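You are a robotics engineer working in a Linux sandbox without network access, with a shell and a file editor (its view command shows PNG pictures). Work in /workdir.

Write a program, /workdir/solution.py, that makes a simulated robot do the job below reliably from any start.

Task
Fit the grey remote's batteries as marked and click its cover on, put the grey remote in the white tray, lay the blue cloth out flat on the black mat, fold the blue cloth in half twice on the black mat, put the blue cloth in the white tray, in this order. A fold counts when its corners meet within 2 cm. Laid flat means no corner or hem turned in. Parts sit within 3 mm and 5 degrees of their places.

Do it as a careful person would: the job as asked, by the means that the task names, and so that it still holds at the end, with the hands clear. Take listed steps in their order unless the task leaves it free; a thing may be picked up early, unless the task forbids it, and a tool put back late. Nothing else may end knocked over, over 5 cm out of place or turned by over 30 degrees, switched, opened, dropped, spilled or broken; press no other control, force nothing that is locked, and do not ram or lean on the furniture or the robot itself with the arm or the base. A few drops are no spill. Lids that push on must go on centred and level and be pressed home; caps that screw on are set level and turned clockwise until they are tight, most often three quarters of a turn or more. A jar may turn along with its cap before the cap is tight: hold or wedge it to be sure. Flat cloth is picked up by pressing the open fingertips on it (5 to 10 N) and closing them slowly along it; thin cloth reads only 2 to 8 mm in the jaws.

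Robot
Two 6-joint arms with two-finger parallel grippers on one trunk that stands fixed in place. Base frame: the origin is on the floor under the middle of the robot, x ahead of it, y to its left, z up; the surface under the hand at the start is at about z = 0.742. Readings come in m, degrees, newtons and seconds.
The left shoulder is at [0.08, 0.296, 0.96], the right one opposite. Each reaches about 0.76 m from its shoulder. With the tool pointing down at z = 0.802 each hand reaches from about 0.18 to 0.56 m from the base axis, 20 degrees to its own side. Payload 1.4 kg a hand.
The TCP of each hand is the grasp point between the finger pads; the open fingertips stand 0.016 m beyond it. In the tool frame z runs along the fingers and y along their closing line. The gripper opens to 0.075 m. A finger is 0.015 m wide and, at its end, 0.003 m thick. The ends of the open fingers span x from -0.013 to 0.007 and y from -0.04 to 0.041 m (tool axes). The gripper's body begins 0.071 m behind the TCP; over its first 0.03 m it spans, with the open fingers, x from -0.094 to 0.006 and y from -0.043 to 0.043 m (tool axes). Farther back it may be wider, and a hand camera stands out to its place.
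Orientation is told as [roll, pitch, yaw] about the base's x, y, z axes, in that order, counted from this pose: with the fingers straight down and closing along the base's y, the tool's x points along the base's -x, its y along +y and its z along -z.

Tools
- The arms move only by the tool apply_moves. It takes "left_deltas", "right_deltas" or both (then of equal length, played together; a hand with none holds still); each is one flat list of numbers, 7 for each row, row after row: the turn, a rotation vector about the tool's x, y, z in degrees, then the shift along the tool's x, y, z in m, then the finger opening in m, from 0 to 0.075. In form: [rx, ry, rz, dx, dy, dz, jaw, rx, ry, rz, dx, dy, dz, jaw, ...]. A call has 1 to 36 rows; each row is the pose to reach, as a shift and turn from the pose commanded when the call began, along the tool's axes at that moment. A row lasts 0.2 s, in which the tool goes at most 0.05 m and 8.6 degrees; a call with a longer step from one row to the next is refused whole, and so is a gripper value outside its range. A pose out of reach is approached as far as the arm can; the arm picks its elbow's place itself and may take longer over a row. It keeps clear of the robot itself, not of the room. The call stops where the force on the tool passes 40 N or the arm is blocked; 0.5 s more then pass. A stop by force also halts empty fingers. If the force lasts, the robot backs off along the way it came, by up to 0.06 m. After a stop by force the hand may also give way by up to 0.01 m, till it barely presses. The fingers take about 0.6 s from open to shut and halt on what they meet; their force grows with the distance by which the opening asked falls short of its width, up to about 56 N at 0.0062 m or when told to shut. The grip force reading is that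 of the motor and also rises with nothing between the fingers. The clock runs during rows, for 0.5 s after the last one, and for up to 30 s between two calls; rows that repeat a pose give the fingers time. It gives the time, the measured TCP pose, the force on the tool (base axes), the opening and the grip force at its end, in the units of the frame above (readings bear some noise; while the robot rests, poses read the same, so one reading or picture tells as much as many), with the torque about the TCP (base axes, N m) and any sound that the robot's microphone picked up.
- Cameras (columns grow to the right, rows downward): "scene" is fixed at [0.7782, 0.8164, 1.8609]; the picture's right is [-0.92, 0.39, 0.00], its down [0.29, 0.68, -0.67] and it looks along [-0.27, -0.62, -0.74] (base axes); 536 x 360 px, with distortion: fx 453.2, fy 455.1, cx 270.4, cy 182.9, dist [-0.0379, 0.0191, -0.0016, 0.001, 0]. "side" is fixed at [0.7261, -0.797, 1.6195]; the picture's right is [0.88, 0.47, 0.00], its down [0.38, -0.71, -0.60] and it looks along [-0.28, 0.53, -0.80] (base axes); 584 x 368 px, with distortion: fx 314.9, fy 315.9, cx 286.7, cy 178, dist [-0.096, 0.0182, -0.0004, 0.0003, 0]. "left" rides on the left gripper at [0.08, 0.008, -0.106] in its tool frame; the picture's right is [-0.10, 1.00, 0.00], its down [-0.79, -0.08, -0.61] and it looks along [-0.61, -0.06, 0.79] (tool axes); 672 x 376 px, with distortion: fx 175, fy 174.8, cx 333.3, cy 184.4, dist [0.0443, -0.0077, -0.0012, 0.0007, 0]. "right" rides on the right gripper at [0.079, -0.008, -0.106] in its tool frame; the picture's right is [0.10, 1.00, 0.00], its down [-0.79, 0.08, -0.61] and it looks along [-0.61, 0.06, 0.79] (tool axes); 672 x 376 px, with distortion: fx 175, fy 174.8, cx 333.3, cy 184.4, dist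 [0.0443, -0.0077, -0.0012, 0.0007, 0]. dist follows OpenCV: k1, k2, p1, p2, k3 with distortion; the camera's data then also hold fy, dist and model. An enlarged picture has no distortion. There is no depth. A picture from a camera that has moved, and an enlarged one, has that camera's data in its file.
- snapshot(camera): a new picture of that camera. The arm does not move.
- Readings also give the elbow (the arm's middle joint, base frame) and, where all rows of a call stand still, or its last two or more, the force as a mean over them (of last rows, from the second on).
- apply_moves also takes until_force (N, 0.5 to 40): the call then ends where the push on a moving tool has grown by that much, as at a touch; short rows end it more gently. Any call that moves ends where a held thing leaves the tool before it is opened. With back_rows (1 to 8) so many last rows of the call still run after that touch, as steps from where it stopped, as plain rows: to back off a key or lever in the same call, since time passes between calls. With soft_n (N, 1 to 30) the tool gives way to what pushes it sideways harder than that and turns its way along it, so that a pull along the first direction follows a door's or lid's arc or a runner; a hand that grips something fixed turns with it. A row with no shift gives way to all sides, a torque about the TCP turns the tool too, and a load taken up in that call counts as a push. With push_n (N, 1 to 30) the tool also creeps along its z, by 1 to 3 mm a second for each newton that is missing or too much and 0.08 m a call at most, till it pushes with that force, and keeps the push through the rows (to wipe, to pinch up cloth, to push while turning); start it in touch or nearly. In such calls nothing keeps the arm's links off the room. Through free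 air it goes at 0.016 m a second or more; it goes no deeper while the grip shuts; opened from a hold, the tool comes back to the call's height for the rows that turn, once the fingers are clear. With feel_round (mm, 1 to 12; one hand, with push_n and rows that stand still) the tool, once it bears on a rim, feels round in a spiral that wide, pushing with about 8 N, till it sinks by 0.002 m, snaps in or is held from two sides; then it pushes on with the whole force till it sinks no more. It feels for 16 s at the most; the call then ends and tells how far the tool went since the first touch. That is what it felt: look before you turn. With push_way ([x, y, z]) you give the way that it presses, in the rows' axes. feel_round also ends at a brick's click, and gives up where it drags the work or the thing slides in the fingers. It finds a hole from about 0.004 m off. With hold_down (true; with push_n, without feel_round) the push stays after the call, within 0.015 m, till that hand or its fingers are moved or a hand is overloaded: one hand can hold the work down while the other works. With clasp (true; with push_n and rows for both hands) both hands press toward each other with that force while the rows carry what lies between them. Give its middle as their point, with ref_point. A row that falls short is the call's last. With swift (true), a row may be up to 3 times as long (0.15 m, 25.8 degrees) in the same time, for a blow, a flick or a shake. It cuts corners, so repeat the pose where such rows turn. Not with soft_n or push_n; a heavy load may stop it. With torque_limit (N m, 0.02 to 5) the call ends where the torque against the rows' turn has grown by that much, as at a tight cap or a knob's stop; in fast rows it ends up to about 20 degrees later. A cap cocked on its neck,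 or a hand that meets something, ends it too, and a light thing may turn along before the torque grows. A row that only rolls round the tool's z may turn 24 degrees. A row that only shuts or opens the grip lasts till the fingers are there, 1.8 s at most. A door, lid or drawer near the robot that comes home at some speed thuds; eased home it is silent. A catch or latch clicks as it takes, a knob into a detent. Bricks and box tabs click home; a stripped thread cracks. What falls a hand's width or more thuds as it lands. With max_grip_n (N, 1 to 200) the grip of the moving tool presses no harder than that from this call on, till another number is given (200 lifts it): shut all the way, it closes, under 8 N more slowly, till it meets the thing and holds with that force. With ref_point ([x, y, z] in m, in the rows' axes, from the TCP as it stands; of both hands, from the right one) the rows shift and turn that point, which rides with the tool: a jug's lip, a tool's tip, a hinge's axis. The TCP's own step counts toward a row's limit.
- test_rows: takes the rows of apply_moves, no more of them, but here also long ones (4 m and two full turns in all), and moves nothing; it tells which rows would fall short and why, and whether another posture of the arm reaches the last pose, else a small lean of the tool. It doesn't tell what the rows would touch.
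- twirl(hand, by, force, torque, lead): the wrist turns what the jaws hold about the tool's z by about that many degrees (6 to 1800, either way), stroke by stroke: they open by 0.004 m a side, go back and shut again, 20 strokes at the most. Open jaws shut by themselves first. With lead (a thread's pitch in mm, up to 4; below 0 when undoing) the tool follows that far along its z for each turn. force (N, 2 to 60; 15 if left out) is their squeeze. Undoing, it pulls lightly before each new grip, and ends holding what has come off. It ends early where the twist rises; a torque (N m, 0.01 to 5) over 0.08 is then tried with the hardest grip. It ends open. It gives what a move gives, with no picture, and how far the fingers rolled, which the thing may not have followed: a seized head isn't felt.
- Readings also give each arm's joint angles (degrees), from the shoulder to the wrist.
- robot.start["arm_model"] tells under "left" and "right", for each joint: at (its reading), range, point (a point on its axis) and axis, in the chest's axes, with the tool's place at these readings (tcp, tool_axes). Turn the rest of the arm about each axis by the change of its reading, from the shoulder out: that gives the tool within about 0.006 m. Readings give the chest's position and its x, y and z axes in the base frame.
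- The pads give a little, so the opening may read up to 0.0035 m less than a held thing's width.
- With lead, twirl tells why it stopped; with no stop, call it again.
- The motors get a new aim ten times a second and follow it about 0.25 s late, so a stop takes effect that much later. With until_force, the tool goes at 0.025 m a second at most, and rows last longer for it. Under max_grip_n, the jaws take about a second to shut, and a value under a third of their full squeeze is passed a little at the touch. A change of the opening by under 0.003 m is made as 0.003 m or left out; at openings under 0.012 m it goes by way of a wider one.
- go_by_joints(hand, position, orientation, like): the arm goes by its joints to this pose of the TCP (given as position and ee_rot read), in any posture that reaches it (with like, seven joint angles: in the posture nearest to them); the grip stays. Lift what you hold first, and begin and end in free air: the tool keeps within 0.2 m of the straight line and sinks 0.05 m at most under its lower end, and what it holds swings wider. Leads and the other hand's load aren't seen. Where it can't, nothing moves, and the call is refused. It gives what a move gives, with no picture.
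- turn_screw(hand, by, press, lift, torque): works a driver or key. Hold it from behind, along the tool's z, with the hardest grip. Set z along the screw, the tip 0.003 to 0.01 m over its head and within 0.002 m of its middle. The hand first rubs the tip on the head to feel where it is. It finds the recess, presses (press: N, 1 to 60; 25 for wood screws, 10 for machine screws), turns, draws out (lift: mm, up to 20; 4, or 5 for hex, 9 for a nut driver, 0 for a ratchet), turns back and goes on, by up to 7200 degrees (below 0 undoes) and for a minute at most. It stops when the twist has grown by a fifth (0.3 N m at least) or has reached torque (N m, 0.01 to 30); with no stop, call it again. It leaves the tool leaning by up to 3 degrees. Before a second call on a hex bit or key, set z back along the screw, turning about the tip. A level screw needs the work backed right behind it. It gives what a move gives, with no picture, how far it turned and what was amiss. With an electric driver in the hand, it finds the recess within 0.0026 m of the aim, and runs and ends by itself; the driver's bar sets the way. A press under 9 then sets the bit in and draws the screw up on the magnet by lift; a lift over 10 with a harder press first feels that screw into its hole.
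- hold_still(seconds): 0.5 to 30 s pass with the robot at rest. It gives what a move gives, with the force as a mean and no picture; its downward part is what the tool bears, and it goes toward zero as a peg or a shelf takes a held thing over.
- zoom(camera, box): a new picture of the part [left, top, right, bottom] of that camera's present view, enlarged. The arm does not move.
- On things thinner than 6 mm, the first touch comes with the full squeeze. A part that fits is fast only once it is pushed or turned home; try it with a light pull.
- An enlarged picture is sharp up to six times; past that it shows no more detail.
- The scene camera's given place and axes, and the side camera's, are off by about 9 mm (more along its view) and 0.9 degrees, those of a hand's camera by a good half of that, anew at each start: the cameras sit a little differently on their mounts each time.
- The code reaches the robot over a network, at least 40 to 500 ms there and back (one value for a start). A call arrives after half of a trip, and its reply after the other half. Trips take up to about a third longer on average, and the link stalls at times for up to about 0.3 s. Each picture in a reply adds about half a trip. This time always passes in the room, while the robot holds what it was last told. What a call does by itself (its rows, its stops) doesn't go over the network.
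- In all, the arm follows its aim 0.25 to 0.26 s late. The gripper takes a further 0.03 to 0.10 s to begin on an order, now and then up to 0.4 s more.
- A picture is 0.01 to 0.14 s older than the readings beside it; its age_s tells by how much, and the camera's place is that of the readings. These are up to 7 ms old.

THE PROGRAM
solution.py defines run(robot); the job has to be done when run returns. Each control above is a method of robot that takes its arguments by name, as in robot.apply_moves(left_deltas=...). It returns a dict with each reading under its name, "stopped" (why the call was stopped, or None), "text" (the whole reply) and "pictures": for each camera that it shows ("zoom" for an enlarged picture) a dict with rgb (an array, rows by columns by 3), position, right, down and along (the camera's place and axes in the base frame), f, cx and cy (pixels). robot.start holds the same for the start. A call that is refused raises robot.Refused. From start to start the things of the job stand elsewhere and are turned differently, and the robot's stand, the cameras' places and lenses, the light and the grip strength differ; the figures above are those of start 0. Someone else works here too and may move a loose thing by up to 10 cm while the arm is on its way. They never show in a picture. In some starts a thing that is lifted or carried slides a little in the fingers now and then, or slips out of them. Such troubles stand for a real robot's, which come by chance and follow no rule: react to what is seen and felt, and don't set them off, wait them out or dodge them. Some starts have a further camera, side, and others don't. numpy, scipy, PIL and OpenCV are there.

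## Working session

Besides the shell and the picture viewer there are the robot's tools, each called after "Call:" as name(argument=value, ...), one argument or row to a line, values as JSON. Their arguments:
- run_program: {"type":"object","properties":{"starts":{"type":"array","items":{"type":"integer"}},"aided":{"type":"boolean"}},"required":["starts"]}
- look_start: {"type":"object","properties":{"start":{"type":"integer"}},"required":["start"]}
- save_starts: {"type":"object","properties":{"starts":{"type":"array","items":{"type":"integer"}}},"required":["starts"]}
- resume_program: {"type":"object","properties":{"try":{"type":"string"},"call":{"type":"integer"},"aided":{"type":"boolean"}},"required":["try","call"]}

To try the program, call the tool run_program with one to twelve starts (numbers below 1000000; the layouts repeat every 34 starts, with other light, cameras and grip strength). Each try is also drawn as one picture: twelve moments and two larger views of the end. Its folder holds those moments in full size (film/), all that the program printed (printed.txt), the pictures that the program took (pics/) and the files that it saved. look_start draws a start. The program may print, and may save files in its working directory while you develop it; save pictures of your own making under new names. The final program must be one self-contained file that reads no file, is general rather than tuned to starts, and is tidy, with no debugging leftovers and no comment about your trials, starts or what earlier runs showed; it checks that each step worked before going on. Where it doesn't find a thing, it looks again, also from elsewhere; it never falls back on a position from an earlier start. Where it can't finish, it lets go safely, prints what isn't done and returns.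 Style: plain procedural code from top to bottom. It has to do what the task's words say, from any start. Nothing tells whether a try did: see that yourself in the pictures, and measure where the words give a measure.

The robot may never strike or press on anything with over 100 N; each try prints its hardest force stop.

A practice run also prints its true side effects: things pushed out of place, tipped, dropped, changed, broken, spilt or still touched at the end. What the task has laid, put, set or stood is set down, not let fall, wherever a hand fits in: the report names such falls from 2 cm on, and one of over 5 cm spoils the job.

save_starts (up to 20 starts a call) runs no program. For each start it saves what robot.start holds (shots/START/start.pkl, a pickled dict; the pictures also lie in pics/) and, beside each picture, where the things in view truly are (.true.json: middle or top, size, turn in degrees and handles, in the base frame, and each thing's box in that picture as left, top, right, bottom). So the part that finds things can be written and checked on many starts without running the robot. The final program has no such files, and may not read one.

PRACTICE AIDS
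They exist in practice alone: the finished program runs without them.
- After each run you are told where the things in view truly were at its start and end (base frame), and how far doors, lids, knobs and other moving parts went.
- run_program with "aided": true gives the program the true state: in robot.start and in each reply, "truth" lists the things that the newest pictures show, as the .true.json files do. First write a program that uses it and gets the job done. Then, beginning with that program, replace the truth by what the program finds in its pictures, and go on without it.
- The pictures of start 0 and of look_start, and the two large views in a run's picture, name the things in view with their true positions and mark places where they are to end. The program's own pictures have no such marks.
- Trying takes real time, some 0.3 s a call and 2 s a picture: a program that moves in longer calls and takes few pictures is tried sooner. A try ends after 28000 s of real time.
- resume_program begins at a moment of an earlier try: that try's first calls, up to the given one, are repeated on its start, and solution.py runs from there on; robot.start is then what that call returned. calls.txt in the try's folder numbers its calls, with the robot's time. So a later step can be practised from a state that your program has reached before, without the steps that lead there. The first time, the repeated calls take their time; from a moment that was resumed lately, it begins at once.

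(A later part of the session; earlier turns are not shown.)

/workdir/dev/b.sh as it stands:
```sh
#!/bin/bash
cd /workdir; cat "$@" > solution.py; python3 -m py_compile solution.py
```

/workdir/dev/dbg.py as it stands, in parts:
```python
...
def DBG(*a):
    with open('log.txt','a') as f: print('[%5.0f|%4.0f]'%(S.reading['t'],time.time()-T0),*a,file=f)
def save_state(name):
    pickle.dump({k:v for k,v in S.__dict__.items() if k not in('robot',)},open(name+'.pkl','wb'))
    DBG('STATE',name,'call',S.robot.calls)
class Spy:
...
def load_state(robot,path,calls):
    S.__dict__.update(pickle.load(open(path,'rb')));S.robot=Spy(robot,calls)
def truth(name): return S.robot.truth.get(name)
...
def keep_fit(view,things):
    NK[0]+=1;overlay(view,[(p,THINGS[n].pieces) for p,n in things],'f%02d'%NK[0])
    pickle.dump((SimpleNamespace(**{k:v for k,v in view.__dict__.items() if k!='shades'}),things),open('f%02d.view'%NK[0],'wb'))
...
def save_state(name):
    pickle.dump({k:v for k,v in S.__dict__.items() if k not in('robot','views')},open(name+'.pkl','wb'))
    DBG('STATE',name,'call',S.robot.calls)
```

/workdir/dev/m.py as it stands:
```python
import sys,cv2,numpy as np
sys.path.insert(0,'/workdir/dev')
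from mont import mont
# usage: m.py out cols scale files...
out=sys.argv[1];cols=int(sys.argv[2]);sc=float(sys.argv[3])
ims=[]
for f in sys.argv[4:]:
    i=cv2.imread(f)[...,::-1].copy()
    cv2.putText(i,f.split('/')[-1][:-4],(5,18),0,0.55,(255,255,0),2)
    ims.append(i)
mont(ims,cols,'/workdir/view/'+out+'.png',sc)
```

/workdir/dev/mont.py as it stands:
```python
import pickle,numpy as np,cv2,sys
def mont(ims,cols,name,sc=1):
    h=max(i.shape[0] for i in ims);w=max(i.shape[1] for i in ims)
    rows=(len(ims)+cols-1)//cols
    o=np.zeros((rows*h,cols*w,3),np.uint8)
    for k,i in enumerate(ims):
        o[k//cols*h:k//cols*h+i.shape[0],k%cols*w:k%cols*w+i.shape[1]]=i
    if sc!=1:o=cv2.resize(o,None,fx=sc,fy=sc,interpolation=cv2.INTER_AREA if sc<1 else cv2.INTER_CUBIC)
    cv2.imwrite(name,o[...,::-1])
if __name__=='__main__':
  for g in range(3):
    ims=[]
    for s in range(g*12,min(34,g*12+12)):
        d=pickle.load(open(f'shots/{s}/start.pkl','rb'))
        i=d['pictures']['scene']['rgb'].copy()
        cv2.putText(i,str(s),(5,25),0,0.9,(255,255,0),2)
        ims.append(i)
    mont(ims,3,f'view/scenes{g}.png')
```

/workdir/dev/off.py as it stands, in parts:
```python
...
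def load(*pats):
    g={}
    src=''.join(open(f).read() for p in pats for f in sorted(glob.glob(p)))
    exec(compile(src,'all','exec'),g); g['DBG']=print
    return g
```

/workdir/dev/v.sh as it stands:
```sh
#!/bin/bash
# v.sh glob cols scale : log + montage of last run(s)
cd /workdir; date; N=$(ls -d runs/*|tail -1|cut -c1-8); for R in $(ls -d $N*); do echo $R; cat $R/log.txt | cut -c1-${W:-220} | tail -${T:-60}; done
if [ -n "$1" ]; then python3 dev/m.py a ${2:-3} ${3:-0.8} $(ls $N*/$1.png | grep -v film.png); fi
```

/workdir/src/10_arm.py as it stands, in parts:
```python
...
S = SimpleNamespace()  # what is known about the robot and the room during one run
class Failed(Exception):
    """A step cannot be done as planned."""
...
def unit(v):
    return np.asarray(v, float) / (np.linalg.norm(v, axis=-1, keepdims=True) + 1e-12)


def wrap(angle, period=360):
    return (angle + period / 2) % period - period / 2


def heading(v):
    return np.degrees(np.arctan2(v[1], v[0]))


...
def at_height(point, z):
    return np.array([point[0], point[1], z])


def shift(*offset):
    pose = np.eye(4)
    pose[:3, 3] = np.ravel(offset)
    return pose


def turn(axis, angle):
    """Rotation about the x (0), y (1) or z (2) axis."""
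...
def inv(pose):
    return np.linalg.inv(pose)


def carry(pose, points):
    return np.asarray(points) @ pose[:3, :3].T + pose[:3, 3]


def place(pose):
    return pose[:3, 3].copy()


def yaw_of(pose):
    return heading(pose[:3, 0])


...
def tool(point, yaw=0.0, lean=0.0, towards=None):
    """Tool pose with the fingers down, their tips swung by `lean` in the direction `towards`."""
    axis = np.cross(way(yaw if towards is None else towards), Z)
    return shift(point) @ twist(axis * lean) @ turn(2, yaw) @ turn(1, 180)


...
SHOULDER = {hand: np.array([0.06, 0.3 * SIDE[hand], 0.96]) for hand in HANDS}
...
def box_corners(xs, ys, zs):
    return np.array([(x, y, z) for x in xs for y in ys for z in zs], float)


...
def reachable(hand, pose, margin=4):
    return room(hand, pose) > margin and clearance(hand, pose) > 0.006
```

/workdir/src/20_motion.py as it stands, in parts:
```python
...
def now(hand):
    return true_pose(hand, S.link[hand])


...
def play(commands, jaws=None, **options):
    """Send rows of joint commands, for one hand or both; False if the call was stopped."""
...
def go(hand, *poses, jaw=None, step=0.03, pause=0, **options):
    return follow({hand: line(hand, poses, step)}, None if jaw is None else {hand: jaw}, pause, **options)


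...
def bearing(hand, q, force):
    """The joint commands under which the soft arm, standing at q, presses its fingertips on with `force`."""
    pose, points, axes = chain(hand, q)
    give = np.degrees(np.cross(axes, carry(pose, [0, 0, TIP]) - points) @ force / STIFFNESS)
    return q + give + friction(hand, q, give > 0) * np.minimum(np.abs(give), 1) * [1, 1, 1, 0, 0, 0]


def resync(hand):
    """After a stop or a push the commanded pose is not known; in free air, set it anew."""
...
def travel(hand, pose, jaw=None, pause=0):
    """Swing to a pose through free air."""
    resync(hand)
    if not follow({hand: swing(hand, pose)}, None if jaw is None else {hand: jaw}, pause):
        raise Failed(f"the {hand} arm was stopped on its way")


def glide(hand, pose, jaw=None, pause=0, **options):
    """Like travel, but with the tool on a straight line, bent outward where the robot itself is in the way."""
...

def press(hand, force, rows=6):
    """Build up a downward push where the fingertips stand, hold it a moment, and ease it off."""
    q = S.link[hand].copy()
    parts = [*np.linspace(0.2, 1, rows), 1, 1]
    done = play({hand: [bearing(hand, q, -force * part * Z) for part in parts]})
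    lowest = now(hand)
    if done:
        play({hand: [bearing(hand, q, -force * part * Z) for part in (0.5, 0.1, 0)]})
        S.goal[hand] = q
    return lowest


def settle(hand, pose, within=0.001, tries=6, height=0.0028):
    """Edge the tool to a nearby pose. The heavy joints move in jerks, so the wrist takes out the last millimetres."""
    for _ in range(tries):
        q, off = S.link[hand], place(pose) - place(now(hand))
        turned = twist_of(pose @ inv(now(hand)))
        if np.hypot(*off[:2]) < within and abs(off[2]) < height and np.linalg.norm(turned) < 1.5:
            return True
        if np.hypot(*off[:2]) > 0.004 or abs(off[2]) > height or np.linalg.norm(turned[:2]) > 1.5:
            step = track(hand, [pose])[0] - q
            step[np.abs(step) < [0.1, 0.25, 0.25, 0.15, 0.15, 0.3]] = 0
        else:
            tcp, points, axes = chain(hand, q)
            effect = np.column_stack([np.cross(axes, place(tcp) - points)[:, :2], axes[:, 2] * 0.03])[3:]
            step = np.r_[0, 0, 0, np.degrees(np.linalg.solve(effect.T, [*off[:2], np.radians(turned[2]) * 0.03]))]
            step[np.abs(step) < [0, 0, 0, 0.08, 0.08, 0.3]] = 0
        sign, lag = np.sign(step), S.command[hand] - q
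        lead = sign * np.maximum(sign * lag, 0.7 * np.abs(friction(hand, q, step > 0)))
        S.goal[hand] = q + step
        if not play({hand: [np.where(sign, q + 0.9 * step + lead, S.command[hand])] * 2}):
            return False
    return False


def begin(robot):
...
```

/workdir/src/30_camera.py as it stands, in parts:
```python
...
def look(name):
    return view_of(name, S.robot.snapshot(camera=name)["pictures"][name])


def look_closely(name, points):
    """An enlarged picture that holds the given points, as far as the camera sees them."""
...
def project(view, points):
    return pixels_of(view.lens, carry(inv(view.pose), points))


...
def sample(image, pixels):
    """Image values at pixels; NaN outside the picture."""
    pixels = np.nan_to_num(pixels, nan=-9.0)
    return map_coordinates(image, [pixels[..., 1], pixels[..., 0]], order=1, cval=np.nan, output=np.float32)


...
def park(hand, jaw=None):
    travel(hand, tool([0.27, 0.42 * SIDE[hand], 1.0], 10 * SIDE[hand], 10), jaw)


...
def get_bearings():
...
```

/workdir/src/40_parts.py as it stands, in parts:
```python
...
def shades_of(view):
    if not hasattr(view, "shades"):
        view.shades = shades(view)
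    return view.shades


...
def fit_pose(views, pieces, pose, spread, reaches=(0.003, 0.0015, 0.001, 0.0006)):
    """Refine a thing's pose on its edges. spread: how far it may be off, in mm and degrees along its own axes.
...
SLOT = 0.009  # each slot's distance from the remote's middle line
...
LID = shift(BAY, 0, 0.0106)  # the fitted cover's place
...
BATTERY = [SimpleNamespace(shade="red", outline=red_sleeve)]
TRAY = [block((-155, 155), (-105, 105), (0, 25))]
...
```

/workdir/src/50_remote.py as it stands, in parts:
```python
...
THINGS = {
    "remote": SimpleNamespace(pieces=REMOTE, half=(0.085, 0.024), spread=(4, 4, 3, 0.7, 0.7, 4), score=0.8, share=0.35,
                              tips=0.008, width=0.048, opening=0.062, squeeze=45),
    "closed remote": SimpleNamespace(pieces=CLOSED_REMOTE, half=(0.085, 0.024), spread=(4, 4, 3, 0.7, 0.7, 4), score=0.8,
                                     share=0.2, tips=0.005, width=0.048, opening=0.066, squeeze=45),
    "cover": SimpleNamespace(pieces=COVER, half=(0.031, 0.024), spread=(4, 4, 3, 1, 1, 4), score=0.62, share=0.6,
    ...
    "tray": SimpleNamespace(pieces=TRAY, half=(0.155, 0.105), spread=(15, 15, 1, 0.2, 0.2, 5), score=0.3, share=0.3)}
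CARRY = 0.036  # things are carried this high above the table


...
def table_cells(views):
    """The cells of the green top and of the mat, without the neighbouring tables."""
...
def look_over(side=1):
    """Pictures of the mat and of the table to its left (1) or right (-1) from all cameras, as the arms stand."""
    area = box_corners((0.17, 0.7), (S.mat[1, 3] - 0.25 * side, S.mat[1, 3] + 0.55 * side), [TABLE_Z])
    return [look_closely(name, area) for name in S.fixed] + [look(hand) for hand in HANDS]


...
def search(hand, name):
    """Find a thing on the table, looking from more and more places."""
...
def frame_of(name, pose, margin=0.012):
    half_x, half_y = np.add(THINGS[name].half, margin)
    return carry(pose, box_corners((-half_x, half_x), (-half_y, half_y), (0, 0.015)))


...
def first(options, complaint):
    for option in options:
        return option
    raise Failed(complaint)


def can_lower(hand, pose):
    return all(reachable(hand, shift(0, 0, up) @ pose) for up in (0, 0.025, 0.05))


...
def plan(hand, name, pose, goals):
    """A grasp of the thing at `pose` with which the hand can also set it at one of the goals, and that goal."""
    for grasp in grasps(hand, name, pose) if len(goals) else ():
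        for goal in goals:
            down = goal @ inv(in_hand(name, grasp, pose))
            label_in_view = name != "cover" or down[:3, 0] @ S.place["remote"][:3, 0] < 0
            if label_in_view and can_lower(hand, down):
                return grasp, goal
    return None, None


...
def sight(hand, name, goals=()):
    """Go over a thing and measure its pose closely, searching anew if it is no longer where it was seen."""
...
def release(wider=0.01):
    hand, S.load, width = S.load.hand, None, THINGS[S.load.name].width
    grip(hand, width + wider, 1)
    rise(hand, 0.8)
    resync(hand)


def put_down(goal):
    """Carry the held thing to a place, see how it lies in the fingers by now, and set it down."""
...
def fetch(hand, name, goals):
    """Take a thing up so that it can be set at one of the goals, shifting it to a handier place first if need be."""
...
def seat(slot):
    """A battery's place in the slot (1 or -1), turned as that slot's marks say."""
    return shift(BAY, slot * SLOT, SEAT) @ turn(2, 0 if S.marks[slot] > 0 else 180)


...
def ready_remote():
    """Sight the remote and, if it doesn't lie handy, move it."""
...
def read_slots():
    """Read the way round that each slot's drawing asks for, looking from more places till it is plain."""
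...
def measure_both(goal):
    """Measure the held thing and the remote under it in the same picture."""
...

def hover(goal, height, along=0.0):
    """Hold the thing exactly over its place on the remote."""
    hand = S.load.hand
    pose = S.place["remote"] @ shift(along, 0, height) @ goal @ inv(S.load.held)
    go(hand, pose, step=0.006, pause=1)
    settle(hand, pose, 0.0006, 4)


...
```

```bash
cd /workdir; python3 - <<'E'
s=open('src/20_motion.py').read()
a=s.index('def press(');b=s.index('def settle(')
s=s[:a]+'''def press(hand, force):
    """Push down with this force where the fingertips now stand; 0 eases the push off."""
    S.goal[hand] = S.link[hand].copy()
    start, end = S.command[hand], bearing(hand, S.link[hand], -force * Z)
    return play({hand: [start + (end - start) * part for part in (0.25, 0.5, 0.75, 1, 1)]})


'''+s[b:]
open('src/20_motion.py','w').write(s)
s=open('src/50_remote.py').read()
s=s.replace('''            if label_in_view and can_lower(hand, down):
''','''            tilts = [0] if "remote" in name else [0, TILT, -TILT]
            if label_in_view and all(can_lower(hand, down @ turn(1, tilt)) for tilt in tilts):
''')
s=s.replace("CARRY = 0.036  # things are carried this high above the table","CARRY = 0.036  # things are carried this high above the table\nTILT = 9  # a part goes into the remote one end first, at this angle")
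a=s.index('def hover(')
s=s[:a]+'''def over(goal, along, height, tilt):
    """The tool pose that holds the load near its place on the remote, with the end toward the remote's +x tilted down."""
    middle = shift(place(goal))
    return S.place["remote"] @ shift(along, 0, height) @ middle @ turn(1, tilt) @ inv(middle) @ goal @ inv(S.load.held)


def snaps(hand):
    """Press harder and harder till a snap is heard."""
    S.heard.clear()
    for force in (8, 14, 22, 31):
        pressed = press(hand, force); DBG('  press', force, S.heard)
        if S.heard or not pressed:
            break
    press(hand, 0)
    return any("snap" in sound or "click" in sound for sound in S.heard)


def push_home(goal):
    """Dip one end of the held part into the bay, slide it up to the bay's end, level it and press it in."""
    hand, short = S.load.hand, -0.004 if S.load.name == "battery" else -0.006
    glide(hand, over(goal, short, 0.036, 0))
    for more in (0, 0, -0.002, 0.002):
        go(hand, over(goal, short + more, 0.028, TILT), step=0.008, pause=1)
        measure_both(goal)
        go(hand, over(goal, short + more, 0.019, TILT), step=0.005, pause=1)
        settle(hand, over(goal, short + more, 0.019, TILT), 0.0008, 4)
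        go(hand, over(goal, short + more, 0.0098, TILT), step=0.003, pause=1); rec('dipped', goal)
        go(hand, over(goal, short + more + 0.007, 0.0098, TILT), step=0.002); rec('slid', goal)
        go(hand, *(over(goal, short + more + 0.007 + 0.002 * k, 0.0098 - 0.0058 * k, TILT * (1 - k)) for k in np.linspace(0.2, 1, 5)), pause=1); rec('level', goal)
        if snaps(hand):
            return
        go(hand, shift(0, 0, 0.022) @ now(hand), step=0.007)
        resync(hand)
    raise Failed(f"the {S.load.name} did not go into its place")


def seated(view, slot):
    place_of_it = S.place["remote"] @ seat(slot)
    pose, share = fit_pose([view], BATTERY, place_of_it, (2, 1, 2, 0.01, 3, 2))
    DBG('  seated', slot, np.round(place(inv(place_of_it) @ pose) * 1000, 1), round(share, 2))
    return share > 0.3 and np.linalg.norm(place(pose) - place(place_of_it)) < 0.004


def fit_battery(slot):
    if S.place.get("remote") is None:
        ready_remote()
    if slot not in S.filled:
        fetch("left", "battery", [S.place["remote"] @ seat(slot)])
        push_home(seat(slot))
        S.filled.append(slot)
        release(0.004)
    if not seated(ready_remote(), slot):
        S.filled.remove(slot)
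        raise Failed("the battery is not in its slot")


def batteries_show(view, remote):
    points = carry(remote, box_corners(np.arange(0.02, 0.067, 0.002), (-SLOT, SLOT), [0.019]))
    return np.mean(np.nan_to_num(sample(shades_of(view).red, project(view, points))) > 0.2) > 0.15


def fit_cover():
    if S.place.get("remote") is None:
        ready_remote()
    goal = fetch("left", "cover", [S.place["remote"] @ LID @ turn(2, flip) for flip in (0, 180)])
    push_home(inv(S.place["remote"]) @ goal)
    release()
    S.place["closed remote"] = S.place["remote"]
    if batteries_show(sight("left", "closed remote"), S.place["closed remote"]):
        S.place["remote"] = None
        raise Failed("the cover is not on")


def find_tray():
    """Spot the tray and fit its outline from above."""
    for _ in range(3):
        tray = search("right", "tray")
        reach = unit(at_height(place(tray) - SHOULDER["right"], 0))
        options = (tool(at_height(place(tray) - reach * back, z), heading(reach), 5) for back in (0.03, 0.06, 0.1, 0.14) for z in (1.0, 0.95))
        travel("right", first((pose for pose in options if reachable("right", pose)), "the tray is out of reach"), pause=2)
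        views = [look("right")] + [look_closely(name, frame_of("tray", tray, 0.03)) for name in S.fixed]
        tray, share = fit_pose(views, TRAY, tray, THINGS["tray"].spread, (0.03, 0.015, 0.008))
        keep_fit(views[0], [(tray, 'tray')]); DBG('tray', place(tray), yaw_of(tray), share)
        if share > THINGS["tray"].share:
            farther = tray[:3, 0] @ (place(tray) - place(S.mat)) > 0
            S.place["tray"] = tray if farther else tray @ turn(2, 180)
            return S.place["tray"]
    raise Failed("the tray could not be made out")


def stow_remote():
    """Set the remote across the end of the tray that is farther from the mat, or as near to that end as the arm reaches."""
    tray = find_tray()
    goals = [tray @ shift(along, 0, 0.004) @ turn(2, yaw) for along in (0.103, 0.09, 0.075, -0.103) for yaw in (90, -90)]
    for goals in (goals[:2], goals[:6], goals):
        if S.place.get("closed remote") is None:
            search("right", "closed remote")
        if plan("right", "closed remote", S.place["closed remote"], goals)[0] is not None:
            break
    goal = fetch("right", "closed remote", goals)
    put_down(goal)
    sight("right", "closed remote")
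    inside = carry(inv(tray), frame_of("closed remote", S.place["closed remote"], 0))
    DBG('in tray', np.round(inside[::2], 3))
    if (np.abs(inside) > [0.155, 0.105, 0.028]).any():
        raise Failed("the remote does not lie in the tray")
'''
open('src/50_remote.py','w').write(s)
E
cat >> dev/dbg.py <<'E'
def rec(tag,goal):
    h=S.load.hand;DBG('  ',tag,np.round(place(inv(S.place['remote']@shift(place(goal)))@now(h)@S.load.held)*1000,1),S.reading[h+'_contact_force'])
def tparts():
    if not S.robot.truth: return
    look('scene');r=truth('grey remote')[0];R=shift(r['centre'])@turn(2,r['yaw']+180)@shift(0,0,-.011)
    DBG('TRUE',[(n[:3],np.round(carry(inv(R),t['centre'])*1000).tolist(),round(wrap(t['yaw']-r['yaw']+180)),t['tilt']) for n in('red battery','battery cover') for t in truth(n) or []])
E
cat > dev/e9.py <<'E'


@guard
def run(robot):
    begin(Spy(robot));get_bearings();save_state('cal')
    S.place={};S.filled=[];S.load=None;S.table=table_cells(look_over())
    read_slots()
    for slot in(1,-1): fit_battery(slot);tparts()
    fit_cover();tparts();save_state('closed')
    stow_remote();park('right');save_state('stowed')
E
dev/b.sh src/[1-5]*.py dev/dbg.py dev/e9.py
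```

```text
(no output)
```

Call:
run_program(
  starts=[0,9,12,18,11,27],
  aided=true,
)

```text
start 0: the program ran to its end; ended at 227 s after 131 calls; force stops 0; side effects: hb cell0 is still touched; picture: runs/043_start0/film.png
truly, at the start (base frame, m): grey remote middle [0.394, 0.238, 0.751], turned -89.0 degrees; red battery middle [0.274, 0.236, 0.747], turned -140.0 degrees; red battery middle [0.474, 0.276, 0.747], turned 5.0 degrees; battery cover middle [0.322, 0.209, 0.746], turned -93.0 degrees; white tray top [0.516, -0.465, 0.744], turned -70.0 degrees; blue cloth middle [0.645, 0.296, 0.763], its own corners [[0.549, 0.357, 0.741], [0.558, 0.257, 0.741], [0.701, 0.225, 0.746], [0.655, 0.39, 0.741]], 23% lying open; black mat top [0.486, -0.08, 0.742], turned -90.0 degrees; battery rest middle [0.319, 0.3, 0.745], turned -90.0 degrees
truly, at the end (base frame, m): grey remote middle [0.347, 0.017, 0.773], turned 44.0 degrees; red battery middle [0.323, -0.019, 0.776], turned 45.0 degrees; red battery middle [0.474, 0.276, 0.747], turned 5.0 degrees; battery cover middle [0.322, 0.209, 0.746], turned -93.0 degrees; white tray top [0.516, -0.465, 0.744], turned -70.0 degrees; blue cloth middle [0.645, 0.296, 0.763], its own corners [[0.549, 0.357, 0.741], [0.558, 0.257, 0.741], [0.701, 0.225, 0.746], [0.655, 0.39, 0.741]], 23% lying open; black mat top [0.486, -0.08, 0.742], turned -90.0 degrees; battery rest middle [0.319, 0.3, 0.745], turned -90.0 degrees; white tray middle [0.516, -0.465, 0.752], turned -70.0 degrees; round lens middle [0.336, -0.755, 0.758], turned -90.0 degrees; round lens middle [0.386, -0.755, 0.758], turned -90.0 degrees

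start 9: the program ran to its end; ended at 210 s after 140 calls; force stops 0; side effects: hb cell0 is still touched; picture: runs/043_start9/film.png
truly, at the start (base frame, m): grey remote middle [0.404, 0.045, 0.753], turned 116.0 degrees; red battery middle [0.354, 0.203, 0.755], turned 95.0 degrees; red battery middle [0.46, 0.181, 0.747], turned -167.0 degrees; battery cover middle [0.297, 0.072, 0.746], turned -79.0 degrees; white tray top [0.504, -0.526, 0.744], turned -90.0 degrees; blue cloth middle [0.615, 0.141, 0.767], its own corners [[0.514, 0.179, 0.749], [0.556, 0.065, 0.741], [0.679, 0.111, 0.741], [0.604, 0.243, 0.741]], 21% lying open; black mat top [0.486, -0.18, 0.742], turned -90.0 degrees; battery rest middle [0.371, 0.237, 0.745], turned -84.0 degrees
truly, at the end (base frame, m): grey remote middle [0.362, -0.064, 0.772], turned 40.0 degrees; red battery middle [0.336, -0.098, 0.777], turned 42.0 degrees; red battery middle [0.46, 0.181, 0.747], turned -167.0 degrees; battery cover middle [0.297, 0.072, 0.746], turned -79.0 degrees; white tray top [0.504, -0.526, 0.744], turned -90.0 degrees; blue cloth middle [0.615, 0.141, 0.767], its own corners [[0.514, 0.179, 0.749], [0.556, 0.065, 0.741], [0.679, 0.111, 0.741], [0.604, 0.243, 0.741]], 21% lying open; black mat top [0.486, -0.18, 0.742], turned -90.0 degrees; battery rest middle [0.371, 0.238, 0.745], turned -84.0 degrees; white tray middle [0.504, -0.526, 0.752], turned -90.0 degrees

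start 12: the program ran to its end; ended at 138 s after 73 calls; force stops 0; side effects: none; picture: runs/043_start12/film.png
truly, at the start (base frame, m): grey remote middle [0.362, 0.276, 0.751], turned -86.0 degrees; red battery middle [0.295, 0.444, 0.747], turned 165.0 degrees; red battery middle [0.194, 0.224, 0.747], turned 14.0 degrees; battery cover middle [0.235, 0.164, 0.746], turned 91.0 degrees; white tray top [0.383, -0.463, 0.744], turned -81.0 degrees; blue cloth middle [0.57, 0.272, 0.76], its own corners [[0.472, 0.312, 0.741], [0.492, 0.195, 0.741], [0.627, 0.244, 0.741], [0.556, 0.346, 0.741]], 25% lying open; black mat top [0.386, -0.08, 0.742], turned -90.0 degrees; battery rest middle [0.219, 0.3, 0.745], turned -90.0 degrees
truly, at the end (base frame, m): grey remote middle [0.364, 0.023, 0.753], turned 48.0 degrees; red battery middle [0.295, 0.444, 0.747], turned 165.0 degrees; red battery middle [0.194, 0.224, 0.747], turned 14.0 degrees; battery cover middle [0.235, 0.164, 0.746], turned 91.0 degrees; white tray top [0.383, -0.463, 0.744], turned -81.0 degrees; blue cloth middle [0.57, 0.272, 0.76], its own corners [[0.472, 0.312, 0.741], [0.492, 0.195, 0.741], [0.627, 0.244, 0.741], [0.556, 0.346, 0.741]], 25% lying open; black mat top [0.386, -0.08, 0.742], turned -90.0 degrees; battery rest middle [0.219, 0.3, 0.745], turned -90.0 degrees; white tray middle [0.383, -0.463, 0.752], turned -81.0 degrees; round lens middle [0.286, -0.755, 0.758], turned -90.0 degrees; round lens middle [0.236, -0.755, 0.758], turned -90.0 degrees; round lens middle [0.286, -0.795, 0.758], turned -90.0 degrees; round lens middle [0.236, -0.795, 0.758], turned -90.0 degrees

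start 18: the program ran to its end; ended at 135 s after 77 calls; force stops 0; side effects: none; picture: runs/043_start18/film.png
truly, at the start (base frame, m): grey remote middle [0.308, 0.123, 0.751], turned -86.0 degrees; red battery middle [0.226, 0.297, 0.747], turned -169.0 degrees; red battery middle [0.195, 0.137, 0.747], turned 93.0 degrees; battery cover middle [0.214, 0.052, 0.747], turned 23.0 degrees; white tray top [0.354, -0.569, 0.744], turned -89.0 degrees; blue cloth middle [0.554, 0.18, 0.759], its own corners [[0.432, 0.194, 0.748], [0.468, 0.107, 0.741], [0.625, 0.167, 0.744], [0.522, 0.231, 0.749]], 24% lying open; black mat top [0.386, -0.18, 0.742], turned -90.0 degrees; battery rest middle [0.203, 0.22, 0.745], turned -79.0 degrees
truly, at the end (base frame, m): grey remote middle [0.364, -0.058, 0.753], turned 39.0 degrees; red battery middle [0.226, 0.297, 0.747], turned -169.0 degrees; red battery middle [0.195, 0.138, 0.747], turned 93.0 degrees; battery cover middle [0.214, 0.052, 0.747], turned 23.0 degrees; white tray top [0.354, -0.569, 0.744], turned -89.0 degrees; blue cloth middle [0.554, 0.18, 0.759], its own corners [[0.432, 0.194, 0.748], [0.468, 0.107, 0.741], [0.625, 0.167, 0.744], [0.522, 0.231, 0.749]], 24% lying open; black mat top [0.386, -0.18, 0.742], turned -90.0 degrees; battery rest middle [0.203, 0.22, 0.745], turned -79.0 degrees; white tray middle [0.354, -0.569, 0.752], turned -89.0 degrees

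start 11: the program ran to its end; ended at 212 s after 130 calls; force stops 0; side effects: hb cell0 is still touched; picture: runs/043_start11/film.png
truly, at the start (base frame, m): grey remote middle [0.436, 0.161, 0.751], turned -170.0 degrees; red battery middle [0.43, 0.247, 0.747], turned 88.0 degrees; red battery middle [0.386, 0.301, 0.747], turned -176.0 degrees; battery cover middle [0.507, 0.281, 0.746], turned -65.0 degrees; white tray top [0.485, -0.506, 0.744], turned -95.0 degrees; blue cloth middle [0.638, 0.22, 0.761], its own corners [[0.545, 0.268, 0.741], [0.565, 0.168, 0.744], [0.69, 0.179, 0.741], [0.609, 0.29, 0.746]], 23% lying open; black mat top [0.536, -0.13, 0.742], turned -90.0 degrees; battery rest middle [0.369, 0.25, 0.745], turned -90.0 degrees
truly, at the end (base frame, m): grey remote middle [0.406, -0.026, 0.795], turned 46.0 degrees; red battery middle [0.383, -0.063, 0.793], turned 47.0 degrees; red battery middle [0.386, 0.301, 0.747], turned -176.0 degrees; battery cover middle [0.507, 0.281, 0.746], turned -65.0 degrees; white tray top [0.485, -0.506, 0.744], turned -95.0 degrees; blue cloth middle [0.638, 0.22, 0.761], its own corners [[0.545, 0.268, 0.741], [0.565, 0.168, 0.744], [0.69, 0.179, 0.741], [0.609, 0.29, 0.746]], 23% lying open; black mat top [0.536, -0.13, 0.742], turned -90.0 degrees; battery rest middle [0.369, 0.25, 0.745], turned -90.0 degrees; white tray middle [0.485, -0.506, 0.752], turned -95.0 degrees

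start 27: the program ran to its end; ended at 160 s after 97 calls; force stops 0; side effects: hb cell1 is still touched; picture: runs/043_start27/film.png
truly, at the start (base frame, m): grey remote middle [0.381, 0.461, 0.751], turned 108.0 degrees; red battery middle [0.22, 0.387, 0.747], turned -94.0 degrees; red battery middle [0.335, 0.294, 0.747], turned 50.0 degrees; battery cover middle [0.263, 0.507, 0.746], turned 44.0 degrees; white tray top [0.395, -0.324, 0.744], turned -87.0 degrees; blue cloth middle [0.591, 0.357, 0.759], its own corners [[0.485, 0.419, 0.741], [0.5, 0.297, 0.741], [0.631, 0.311, 0.741], [0.595, 0.452, 0.748]], 27% lying open; black mat top [0.436, 0.02, 0.742], turned -90.0 degrees; battery rest middle [0.28, 0.389, 0.745], turned -92.0 degrees; white tray middle [0.395, -0.324, 0.752], turned -87.0 degrees
truly, at the end (base frame, m): grey remote middle [0.375, 0.022, 0.782], turned 46.0 degrees; red battery middle [0.22, 0.387, 0.747], turned -94.0 degrees; red battery middle [0.352, -0.014, 0.781], turned 46.0 degrees; battery cover middle [0.263, 0.507, 0.746], turned 44.0 degrees; white tray top [0.395, -0.324, 0.744], turned -87.0 degrees; blue cloth middle [0.591, 0.357, 0.759], its own corners [[0.485, 0.419, 0.741], [0.5, 0.297, 0.741], [0.631, 0.311, 0.741], [0.595, 0.452, 0.748]], 27% lying open; black mat top [0.436, 0.02, 0.742], turned -90.0 degrees; white tray middle [0.395, -0.324, 0.752], turned -87.0 degrees; round lens middle [0.286, -0.655, 0.758], turned -90.0 degrees; round lens middle [0.336, -0.655, 0.758], turned -90.0 degrees; round lens middle [0.286, -0.695, 0.758], turned -90.0 degrees; round lens middle [0.336, -0.695, 0.758], turned -90.0 degrees; round lens middle [0.286, -0.735, 0.758], turned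 -90.0 degrees; round lens middle [0.336, -0.735, 0.758], turned -90.0 degrees; battery rest middle [0.28, 0.389, 0.745], turned -92.0 degrees; peg board middle [0.311, -0.755, 0.748], turned -90.0 degrees
```

```bash
cd /workdir; T=200 W=170 dev/v.sh | grep -v -E ' fit |again|calib|>> call|^ *File|~~|\^\^|at grasp' | cut -c1-6,12-170
```

```text
Fri De04:48:53 UTC 2026
runs/0art0
[   78] STATE cal call 37
[   86] search remote [0.39  0.228 0.74 ] 90 1.32
[  105]   slid [ 0.8 -0.6  0. ]
[  108] put down left p [0.3653 0.0154 0.7651] err [-1.2  1.4  2.6] [ 0.5  0.3 -0.1] F [0.6, -0.1, 5.6] gap 0.0474 43.8 q [35. 46. 91. 46. 87. 83.]
[  112] marks {1: np.float32(-0.43367106), -1: np.float32(-0.4113624)}
[  121] search battery [0.272 0.23  0.747] -140 0.51
[  146]   over remote [ 2.3  0.5 -0.5] 0.82 held [-0.8  0.6 11.1] 0.5 off [ 2.6  2.5 25.6] [ 0.3 -9.2 -0.1]
[  149]    dipped [-3.2  0.9 10.3] [-1.1, -0.3, 1.6]
[  151]    slid [ 0.3 -1.   9. ] [-1.7, 6.2, 0.6]
[  153]    level [1.2 0.7 6. ] [3.1, -5.6, -1.1]
[  155]   press 8 []
[  156]   press 14 []
[  158]   press 22 []
[  160]   press 31 []
[  165]   over remote [ 3.7 -2.  -4.3] 0.34 held [-0.8  0.7 11. ] 0.47 off [ 3.6  0.6 27.8] [ 0.7 -7.2  0. ]
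[  171]    dipped [-3.7 -1.1 11. ] [-0.4, 1.5, 3.4]
[  172]    slid [-2.8 -1.3 11.3] [-1.8, 5.0, 0.9]
[  174]    level [ 1.  -0.9  5.7] [2.6, -4.9, -2.0]
[  176]   press 8 []
[  178]   press 14 []
[  179]   press 22 []
[  181]   press 31 []
[  186]   over remote [ 5.9 -1.5 -4.8] 0.49 held [-0.9  0.8 11. ] 0.47 off [ 8.7  0.4 28.1] [ 1.  -7.4  0.8]
[  192]    dipped [-6.3  0.1 14.8] [0.1, 1.3, 2.1]
[  194]    slid [-5.5 -0.4 13.9] [-1.2, 7.4, 3.0]
[  196]    level [-6.1  0.2 10.5] [3.6, -3.4, -0.4]
[  198]   press 8 []
[  199]   press 14 []
[  201]   press 22 []
[  203]   press 31 []
[  207]   over remote [ 5.3 -2.3 -6.9] 0.35 held [-0.8  0.7 11.2] 0.43 off [ 2.3  0.6 28.5] [ 1.  -9.7  0.1]
[  213]    dipped [-2.5  0.3 17.4] [-0.6, 0.5, 7.3]
[  214]    slid [-2.   0.2 17.1] [-1.6, 6.2, 3.2]
[  216]    level [-2.3  0.7 16.6] [1.1, -1.7, 3.5]
[  218]   press 8 []
[  220]   press 14 []
[  221]   press 22 []
[  223]   press 31 []
[  226] Traceback (most recent call last):
    trrobot)
    fot in(1,-1): fit_battery(slot);tparts()
    pume(seat(slot))
    raailed(f"the {S.load.name} did not go into its place")
<run_pFailed: the battery did not go into its place

runs/0art11
[   76] STATE cal call 37
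[   83] search remote [0.44  0.168 0.74 ] 10 1.04
[  105]   slid [ 0.4  0.4 -0.8]
[  108] put down left p [ 0.4212 -0.0223  0.7656] err [-0.8  1.4  1.6] [0.2 0.2 0.1] F [-0.3, 1.1, 5.3] gap 0.0473 40.6 q [ 48.  61.  61.  59.  90. -87.]
[  118] marks {1: np.float32(-0.42954606), -1: np.float32(-0.39640424)}
[  127] search battery [0.434 0.252 0.747] 90 0.46
[  144]   over remote [-1.   0.7 -0.5] 0.8 held [ 0.3  0.5 10.6] 0.57 off [ 1.5  1.6 26.6] [ 0.6 -9.1 -0.6]
[  151]    dipped [-4.8 -3.1  8.4] [-2.8, 3.1, 2.5]
[  153]    slid [0.7 0.3 7.4] [-4.9, 8.0, 0.3]
[  155]    level [ 2.1 -0.5  6. ] [4.8, -6.8, -1.2]
[  156]   press 8 []
[  158]   press 14 []
[  160]   press 22 []
[  162]   press 31 []
[  167]   over remote [ 4.2 -5.   7. ] 0.33 held [ 0.2  0.6 10.6] 0.5 off [ 5.3 -4.1 15.8] [ 0.9 -7.6 -0. ]
[  172]    dipped [-3.8 -0.8  5.9] [-0.5, 1.1, 0.0]
[  174]    slid [ 2.5 -1.4  6. ] [-3.7, 5.2, 0.1]
[  176]    level [6.1 0.3 2.8] [4.4, -7.5, -2.3]
[  178]   press 8 []
[  180]   press 14 []
[  181]   press 22 []
[  183]   press 31 []
[  188]   over remote [ 1.5 -3.6  6.6] 0.31 held [ 0.1  0.8 10.6] 0.57 off [ 5.7 -4.3 17.1] [ 0.6 -8.1  0.6]
[  196]    dipped [-5.1  0.2  6.8] [-3.5, 6.4, -0.3]
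[  198]    slid [ 0.4 -1.6  5.9] [-4.2, 7.7, -0.1]
[  200]    level [5.5 0.4 2.5] [4.5, -7.9, -2.3]
[  201]   press 8 []
[  203]   press 14 []
[  205]   press 22 []
[  206]   press 31 []
[  212]   over remote [ 5.  -3.8  6.1] 0.3 held [ 0.1  0.6 10.6] 0.57 off [ 5.9 -3.9 17.7] [ 0.8 -8.6  0.5]
[  212] Traceback (most recent call last):
    trrobot)
    fot in(1,-1): fit_battery(slot);tparts()
    pume(seat(slot))
    me_both(goal)
    raailed(f"the {name} or the remote is not where it should be")
<run_pFailed: the battery or the remote is not where it should be

runs/0art12
[   78] STATE cal call 35
[   87] search remote [0.36 0.28 0.74] 95 1.27
[  107]   slid [-0.4 -0.9 -0.6]
[  110] put down left p [0.3641 0.0273 0.7664] err [-0.5  2.7  2.4] [0.3 0.1 0.2] F [0.8, 0.6, 5.0] gap 0.0473 40.8 q [35. 46. 90. 47. 88. 81.]
[  115] marks {1: np.float32(-0.3834883), -1: np.float32(-0.41283625)}
[  124] search battery [0.19  0.23  0.747] 20 0.63
[  137] Traceback (most recent call last):
    trrobot)
    fot in(1,-1): fit_battery(slot);tparts()
    feleft", "battery", [S.place["remote"] @ seat(slot)])
    pind, name, grasp)
    raailed(f"the {name} has moved")
<run_pFailed: the battery has moved

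runs/0art18
[   78] STATE cal call 37
[   86] search remote [0.3   0.116 0.74 ] 95 1.27
[  105]   slid [ 1.8  0.2 -0.4]
[  108] put down left p [ 0.3589 -0.0602  0.7656] err [-1.9  2.3  3.1] [ 0.3  0.4 -0.1] F [0.0, -1.2, 5.5] gap 0.0473 40.5 q [43. 60. 63. 60. 90. 80.]
[  112] marks {1: np.float32(-0.41724893), -1: np.float32(-0.39969444)}
[  121] search battery [0.19  0.134 0.747] 90 0.57
[  135] Traceback (most recent call last):
    trrobot)
    fot in(1,-1): fit_battery(slot);tparts()
    feleft", "battery", [S.place["remote"] @ seat(slot)])
    pind, name, grasp)
    raailed(f"the {name} did not come up in the fingers")
<run_pFailed: the battery did not come up in the fingers

runs/0art27
[   72] STATE cal call 35
[   79] search remote [0.368 0.456 0.74 ] -70 1.19
[  104]   slid [ 0.6 -0.1 -0.4]
[  106] put down left p [0.3703 0.0191 0.7679] err [-1.1  0.7  2.4] [ 0.3  0.4 -0.3] F [-1.5, -0.2, 4.8] gap 0.0473 41.1 q [36. 45. 90. 43. 90. 82.]
[  112] marks {1: np.float32(-0.43134063), -1: np.float32(-0.42821807)}
[  120] search battery [0.322 0.288 0.747] 50 0.56
[  138]   over remote [ 1.  -0.2 -1. ] 0.63 held [-0.8  0.4 12.1] 0.8 off [ 3.3  0.5 29.7] [ 0.4 -2.2 -0.1]
[  146]    dipped [-4.4 -0.7 11. ] [-0.3, -1.0, 2.2]
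[  147]    slid [ 0.9 -0.8  9.8] [-0.8, 1.6, 0.6]
[  149]    level [ 2.2 -0.7  4.2] [-0.1, 0.7, 3.1]
[  151]   press 8 []
[  152]   press 14 []
[  154]   press 22 []
[  156]   press 31 []
[  160]   over remote [-5.5  5.7  0.5] 0.19 held [1.5 0.6 9. ] 0.45 off [-6.7  6.6 28.9] [ 0.5 -4.6 -1. ]
[  160] Traceback (most recent call last):
    trrobot)
    fot in(1,-1): fit_battery(slot);tparts()
    pume(seat(slot))
    me_both(goal)
    raailed(f"the {name} or the remote is not where it should be")
<run_pFailed: the battery or the remote is not where it should be

runs/0art9
[   73] STATE cal call 37
[   80] search remote [0.398 0.04  0.74 ] -65 0.93
[   98]   slid [ 2.4  1.2 -0.4]
[  100] put down left p [ 0.3802 -0.064   0.7654] err [-1.7 -0.3  2.6] [0.1 0.5 0.2] F [-1.1, -0.4, 2.9] gap 0.0474 41.2 q [ 53.  58.  67.  54.  89. -84.]
[  105] marks {1: np.float32(-0.050757855), -1: np.float32(-0.08343988)}
[  107] marks {1: np.float32(-0.40098083), -1: np.float32(-0.34149748)}
[  114] search battery [0.35  0.186 0.747] 90 0.48
[  130]   over remote [2.1 0.1 0.8] 0.72 held [-1.5  1.  12.8] 0.43 off [ 3.4  0.7 23.7] [ 0.5 -9.6 -1.1]
[  134]    dipped [-3.3 -2.   5.8] [-3.0, 3.2, 1.4]
[  136]    slid [ 2.  -1.6  7. ] [-4.4, 6.5, 0.7]
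[  137]    level [ 3.3 -0.4  5.7] [4.6, -6.8, -1.7]
[  139]   press 8 []
[  141]   press 14 []
[  142]   press 22 []
[  144]   press 31 []
[  149]   over remote [ 5.2 -3.6 -2.9] 0.45 held [-1.5  1.1 12.7] 0.43 off [ 6.5  0.4 25.5] [ 1.1 -7.7  0.1]
[  154]    dipped [-3.9 -0.7  8.2] [-0.6, 1.6, 2.0]
[  155]    slid [-0.7  0.1  8.5] [-2.7, 8.3, 1.6]
[  157]    level [ 4.1 -0.3  4.2] [4.2, -6.4, -1.4]
[  159]   press 8 []
[  160]   press 14 []
[  162]   press 22 []
[  164]   press 31 []
[  169]   over remote [ 4.  -1.  -2.5] 0.44 held [-1.5  1.  12.7] 0.4 off [ 6.5  0.5 25.9] [ 0.8 -8.1  0.1]
[  176]    dipped [-5.7  0.  10.5] [-0.7, 1.3, 2.0]
[  177]    slid [-4.5 -0.8 11. ] [-3.0, 8.2, 0.7]
[  179]    level [ 0.5 -0.4  6.3] [3.4, -6.0, -1.6]
[  181]   press 8 []
[  182]   press 14 []
[  184]   press 22 []
[  186]   press 31 []
[  191]   over remote [ 7.  -2.5 -3.5] 0.47 held [-1.4  0.9 12.7] 0.4 off [ 6.5  0.4 26.1] [ 1.1 -7.9 -0.1]
[  196]    dipped [-1.8  0.5 12.2] [-2.0, 5.9, 2.8]
[  198]    slid [-1.2  0.2 12.2] [-2.5, 7.7, 1.9]
[  199]    level [ 3.6  0.5 11.1] [3.6, -7.3, -0.6]
[  201]   press 8 []
[  203]   press 14 []
[  204]   press 22 []
[  206]   press 31 []
[  210] Traceback (most recent call last):
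    trrobot)
    fot in(1,-1): fit_battery(slot);tparts()
    pume(seat(slot))
    raailed(f"the {S.load.name} did not go into its place")
<run_pFailed: the battery did not go into its place
```

```bash
cd /workdir; for s in 0 9 11 27; do grep -E -B1 -A1 '>> call' runs/043_start$s/log.txt | cut -c1-110|head -4; done; for s in 12 18; do grep -A12 'search battery' runs/043_start$s/log.txt | cut -c1-200 | grep -v -E 'File|\^|~'; done; python3 dev/m.py a 4 0.58 runs/043_start12/f0[56].png runs/043_start18/f0[56].png runs/043_start{12,18}/film/1[01]*.png; ls runs/043_start12/film
```

```text
[  142| 127]   press 22 []
[  142| 129]    >> call 92 ['stops so far: 1', 'stopped in row 5 (left hand): the arm was blocked (hand on som
[  144| 129]   press 31 []
[  144| 131]    >> call 93 ['stops so far: 1']
[  160| 134]   press 22 []
[  160| 135]    >> call 93 ['stops so far: 1', 'stopped in row 5 (left hand): the arm was blocked (hand on som
[  162| 135]   press 31 []
[  162| 136]    >> call 94 ['stops so far: 1']
[  124| 109] search battery [0.19  0.23  0.747] 20 0.63
[  132| 114]   fit battery [0.93, 0.99]
[  137| 117]   again [-0.  0.  0.] 0.0
[  137| 117] Traceback (most recent call last):
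    try: f(robot)
    for slot in(1,-1): fit_battery(slot);tparts()
    fetch("left", "battery", [S.place["remote"] @ seat(slot)])
[  121| 103] search battery [0.19  0.134 0.747] 90 0.57
[  127| 106]   fit battery [0.93, 0.53]
[  130| 109]   again [1.1 0.  0.1] 0.96
[  132| 110] at grasp left p [0.1899 0.1334 0.7615] err [ 0.6 -0.  -0.1] [ 0.1 -0.1  0.1] F [0.6, -0.7, 2.3] gap 0.025 0.1 q [ 50.  24. 132.  32.  83. -40.]
[  134| 112]    >> call 77 ['stopped in row 3 (left hand): the held thing left the tool; the commanded pose is now the measured one']
[  135| 112] Traceback (most recent call last):
    try: f(robot)
    for slot in(1,-1): fit_battery(slot);tparts()
00_0s.png
01_6s.png
02_20s.png
03_31s.png
04_43s.png
05_55s.png
06_74s.png
07_87s.png
08_99s.png
09_107s.png
10_124s.png
11_138s.png
```

View /workdir/view/a.png

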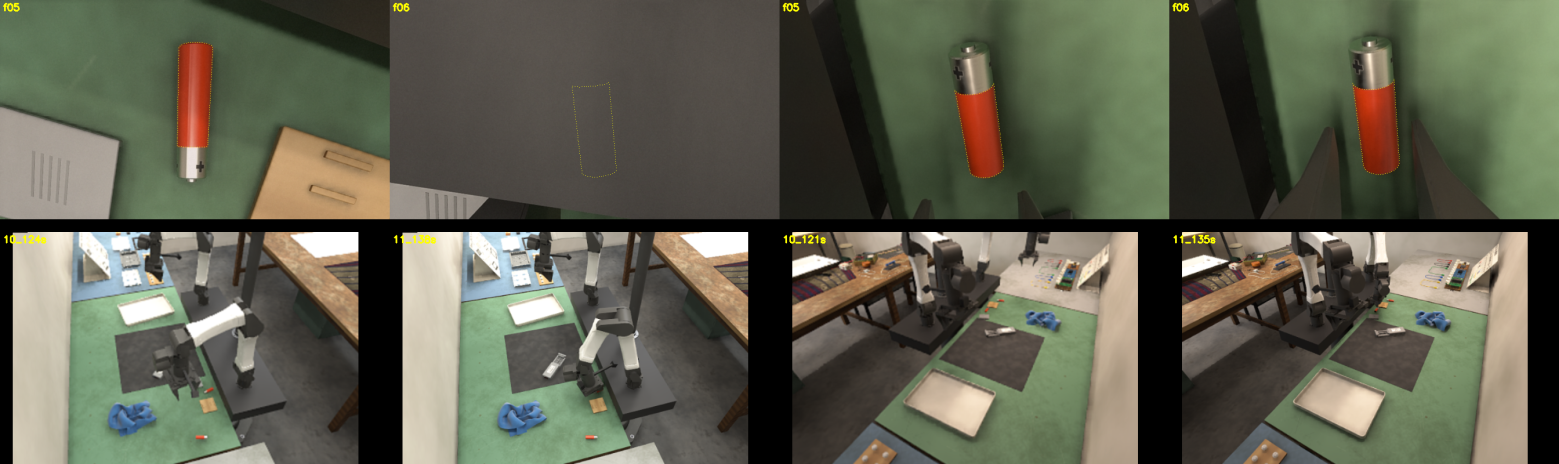

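```bash
cd /workdir; cat > dev/e9.py <<'E'


_push=push_home
def push_home(goal):
    save_state('held');_push(goal)
_rec=rec
def rec(t,g): _rec(t,g);tparts()
_press=press
def press(h,f):
    r=_press(h,f);rec('pr',seat(1));DBG(S.reading['text'][-200:].split('\n')[-1]);return r
def tparts():
    look('scene');r=truth('grey remote')[0];R=shift(r['centre'])@turn(2,r['yaw']+180)@shift(0,0,-.011)
    DBG('       TRUE',r['centre'],r['tilt'],[(np.round(carry(inv(R),t['centre'])*1000).tolist(),round(wrap(t['yaw']-r['yaw']+180)),t['tilt']) for t in truth('red battery')][0])
    if r['centre'][2]>.76: raise Failed('lifted')
@guard
def run(robot):
    load_state(robot,'/workdir/runs/043_start0/cal.pkl',37)
    S.place={};S.filled=[];S.load=None;S.table=table_cells(look_over())
    read_slots()
    fit_battery(1)
E
dev/b.sh src/[1-5]*.py dev/dbg.py dev/e9.py
```

```text
(no output)
```

Call:
resume_program(
  try="043_start0",
  call=37,
  aided=true,
)

```text
start 0: the program ran to its end; ended at 171 s after 62 calls; force stops 0; side effects: none; picture: runs/044_start0/film.png
truly, at the start (base frame, m): grey remote middle [0.394, 0.238, 0.751], turned -89.0 degrees; red battery middle [0.274, 0.236, 0.747], turned -140.0 degrees; red battery middle [0.474, 0.276, 0.747], turned 5.0 degrees; battery cover middle [0.322, 0.209, 0.746], turned -93.0 degrees; white tray top [0.516, -0.465, 0.744], turned -70.0 degrees; blue cloth middle [0.645, 0.296, 0.763], its own corners [[0.549, 0.357, 0.741], [0.558, 0.257, 0.741], [0.701, 0.225, 0.746], [0.655, 0.39, 0.741]], 23% lying open; black mat top [0.486, -0.08, 0.742], turned -90.0 degrees; battery rest middle [0.319, 0.3, 0.745], turned -90.0 degrees
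truly, at the end (base frame, m): grey remote middle [0.36, 0.019, 0.753], turned 45.0 degrees; red battery middle [0.337, -0.017, 0.756], turned 46.0 degrees; red battery middle [0.474, 0.276, 0.747], turned 5.0 degrees; battery cover middle [0.322, 0.209, 0.746], turned -93.0 degrees; white tray top [0.516, -0.465, 0.744], turned -70.0 degrees; blue cloth middle [0.645, 0.296, 0.763], its own corners [[0.549, 0.357, 0.741], [0.558, 0.257, 0.741], [0.701, 0.225, 0.746], [0.655, 0.39, 0.741]], 23% lying open; black mat top [0.486, -0.08, 0.742], turned -90.0 degrees; battery rest middle [0.319, 0.3, 0.745], turned -90.0 degrees; white tray middle [0.516, -0.465, 0.752], turned -70.0 degrees; round lens middle [0.336, -0.755, 0.758], turned -90.0 degrees; round lens middle [0.386, -0.755, 0.758], turned -90.0 degrees
```

```bash
cd /workdir; T=200 W=150 dev/v.sh | grep -v -E ' fit |again|calib|^ *File|~~|\^\^|at grasp' | sed -n '/STATE held/,$p' | head -40
```

```text
[  136| 104] STATE held call 77
[  146| 113]   over remote [ 3.2  1.2 -0.5] 0.82 held [-0.7  0.7 12.3] 0.5 off [ 2.9  2.6 25.7] [ 0.3 -9.2 -0.3]
[  151| 118]    dipped [-3.7  1.2  8.4] [0.0, -1.8, 1.5]
[  151| 119]        TRUE [0.363, 0.02, 0.753] 0 ([40.0, 8.0, 23.0], -180, 12)
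[  153| 121]    slid [ 0.9 -0.3  9.9] [-2.3, 4.9, 1.5]
[  153| 122]        TRUE [0.362, 0.02, 0.753] 0 ([43.0, 8.0, 24.0], -180, 13)
[  156| 124]    level [ 0.9 -0.3  5.9] [3.1, -3.4, -2.5]
[  156| 125]        TRUE [0.362, 0.019, 0.753] 0 ([43.0, 7.0, 20.0], -180, 9)
[  158| 127]    pr [ 1.4 -0.5  0.8] [0.5, -0.7, 7.6]
[  158| 128]        TRUE [0.36, 0.019, 0.753] 0 ([43.0, 9.0, 16.0], -180, 9)
[  158| 128] chest axes: [[1.0, 0.0, 0.0001], [0.0, 1.0, 0.0], [-0.0001, 0.0, 1.0]]
[  158| 128]   press 8 []
[  158| 130]    >> call 92 ['heard: snap']
[  160| 130]    pr [ 1.3 -0.8 -2.8] [-1.7, 1.5, 15.5]
[  160| 130]        TRUE [0.36, 0.019, 0.753] 0 ([43.0, 9.0, 14.0], -180, 9)
[  160| 130] heard: snap
[  160| 130]   press 14 ['heard: snap']
[  162| 132]    pr [ 1.4  0.2 -1.1] [0.5, -2.0, 1.6]
[  162| 133]        TRUE [0.36, 0.019, 0.753] 0 ([43.0, 9.0, 14.0], -180, 9)
[  162| 133] chest axes: [[1.0, 0.0, 0.0], [0.0, 1.0, 0.0], [0.0, 0.0, 1.0]]
[  171| 139]   seated 1 [ 0.5 -0.2 -1. ] 0.79
```

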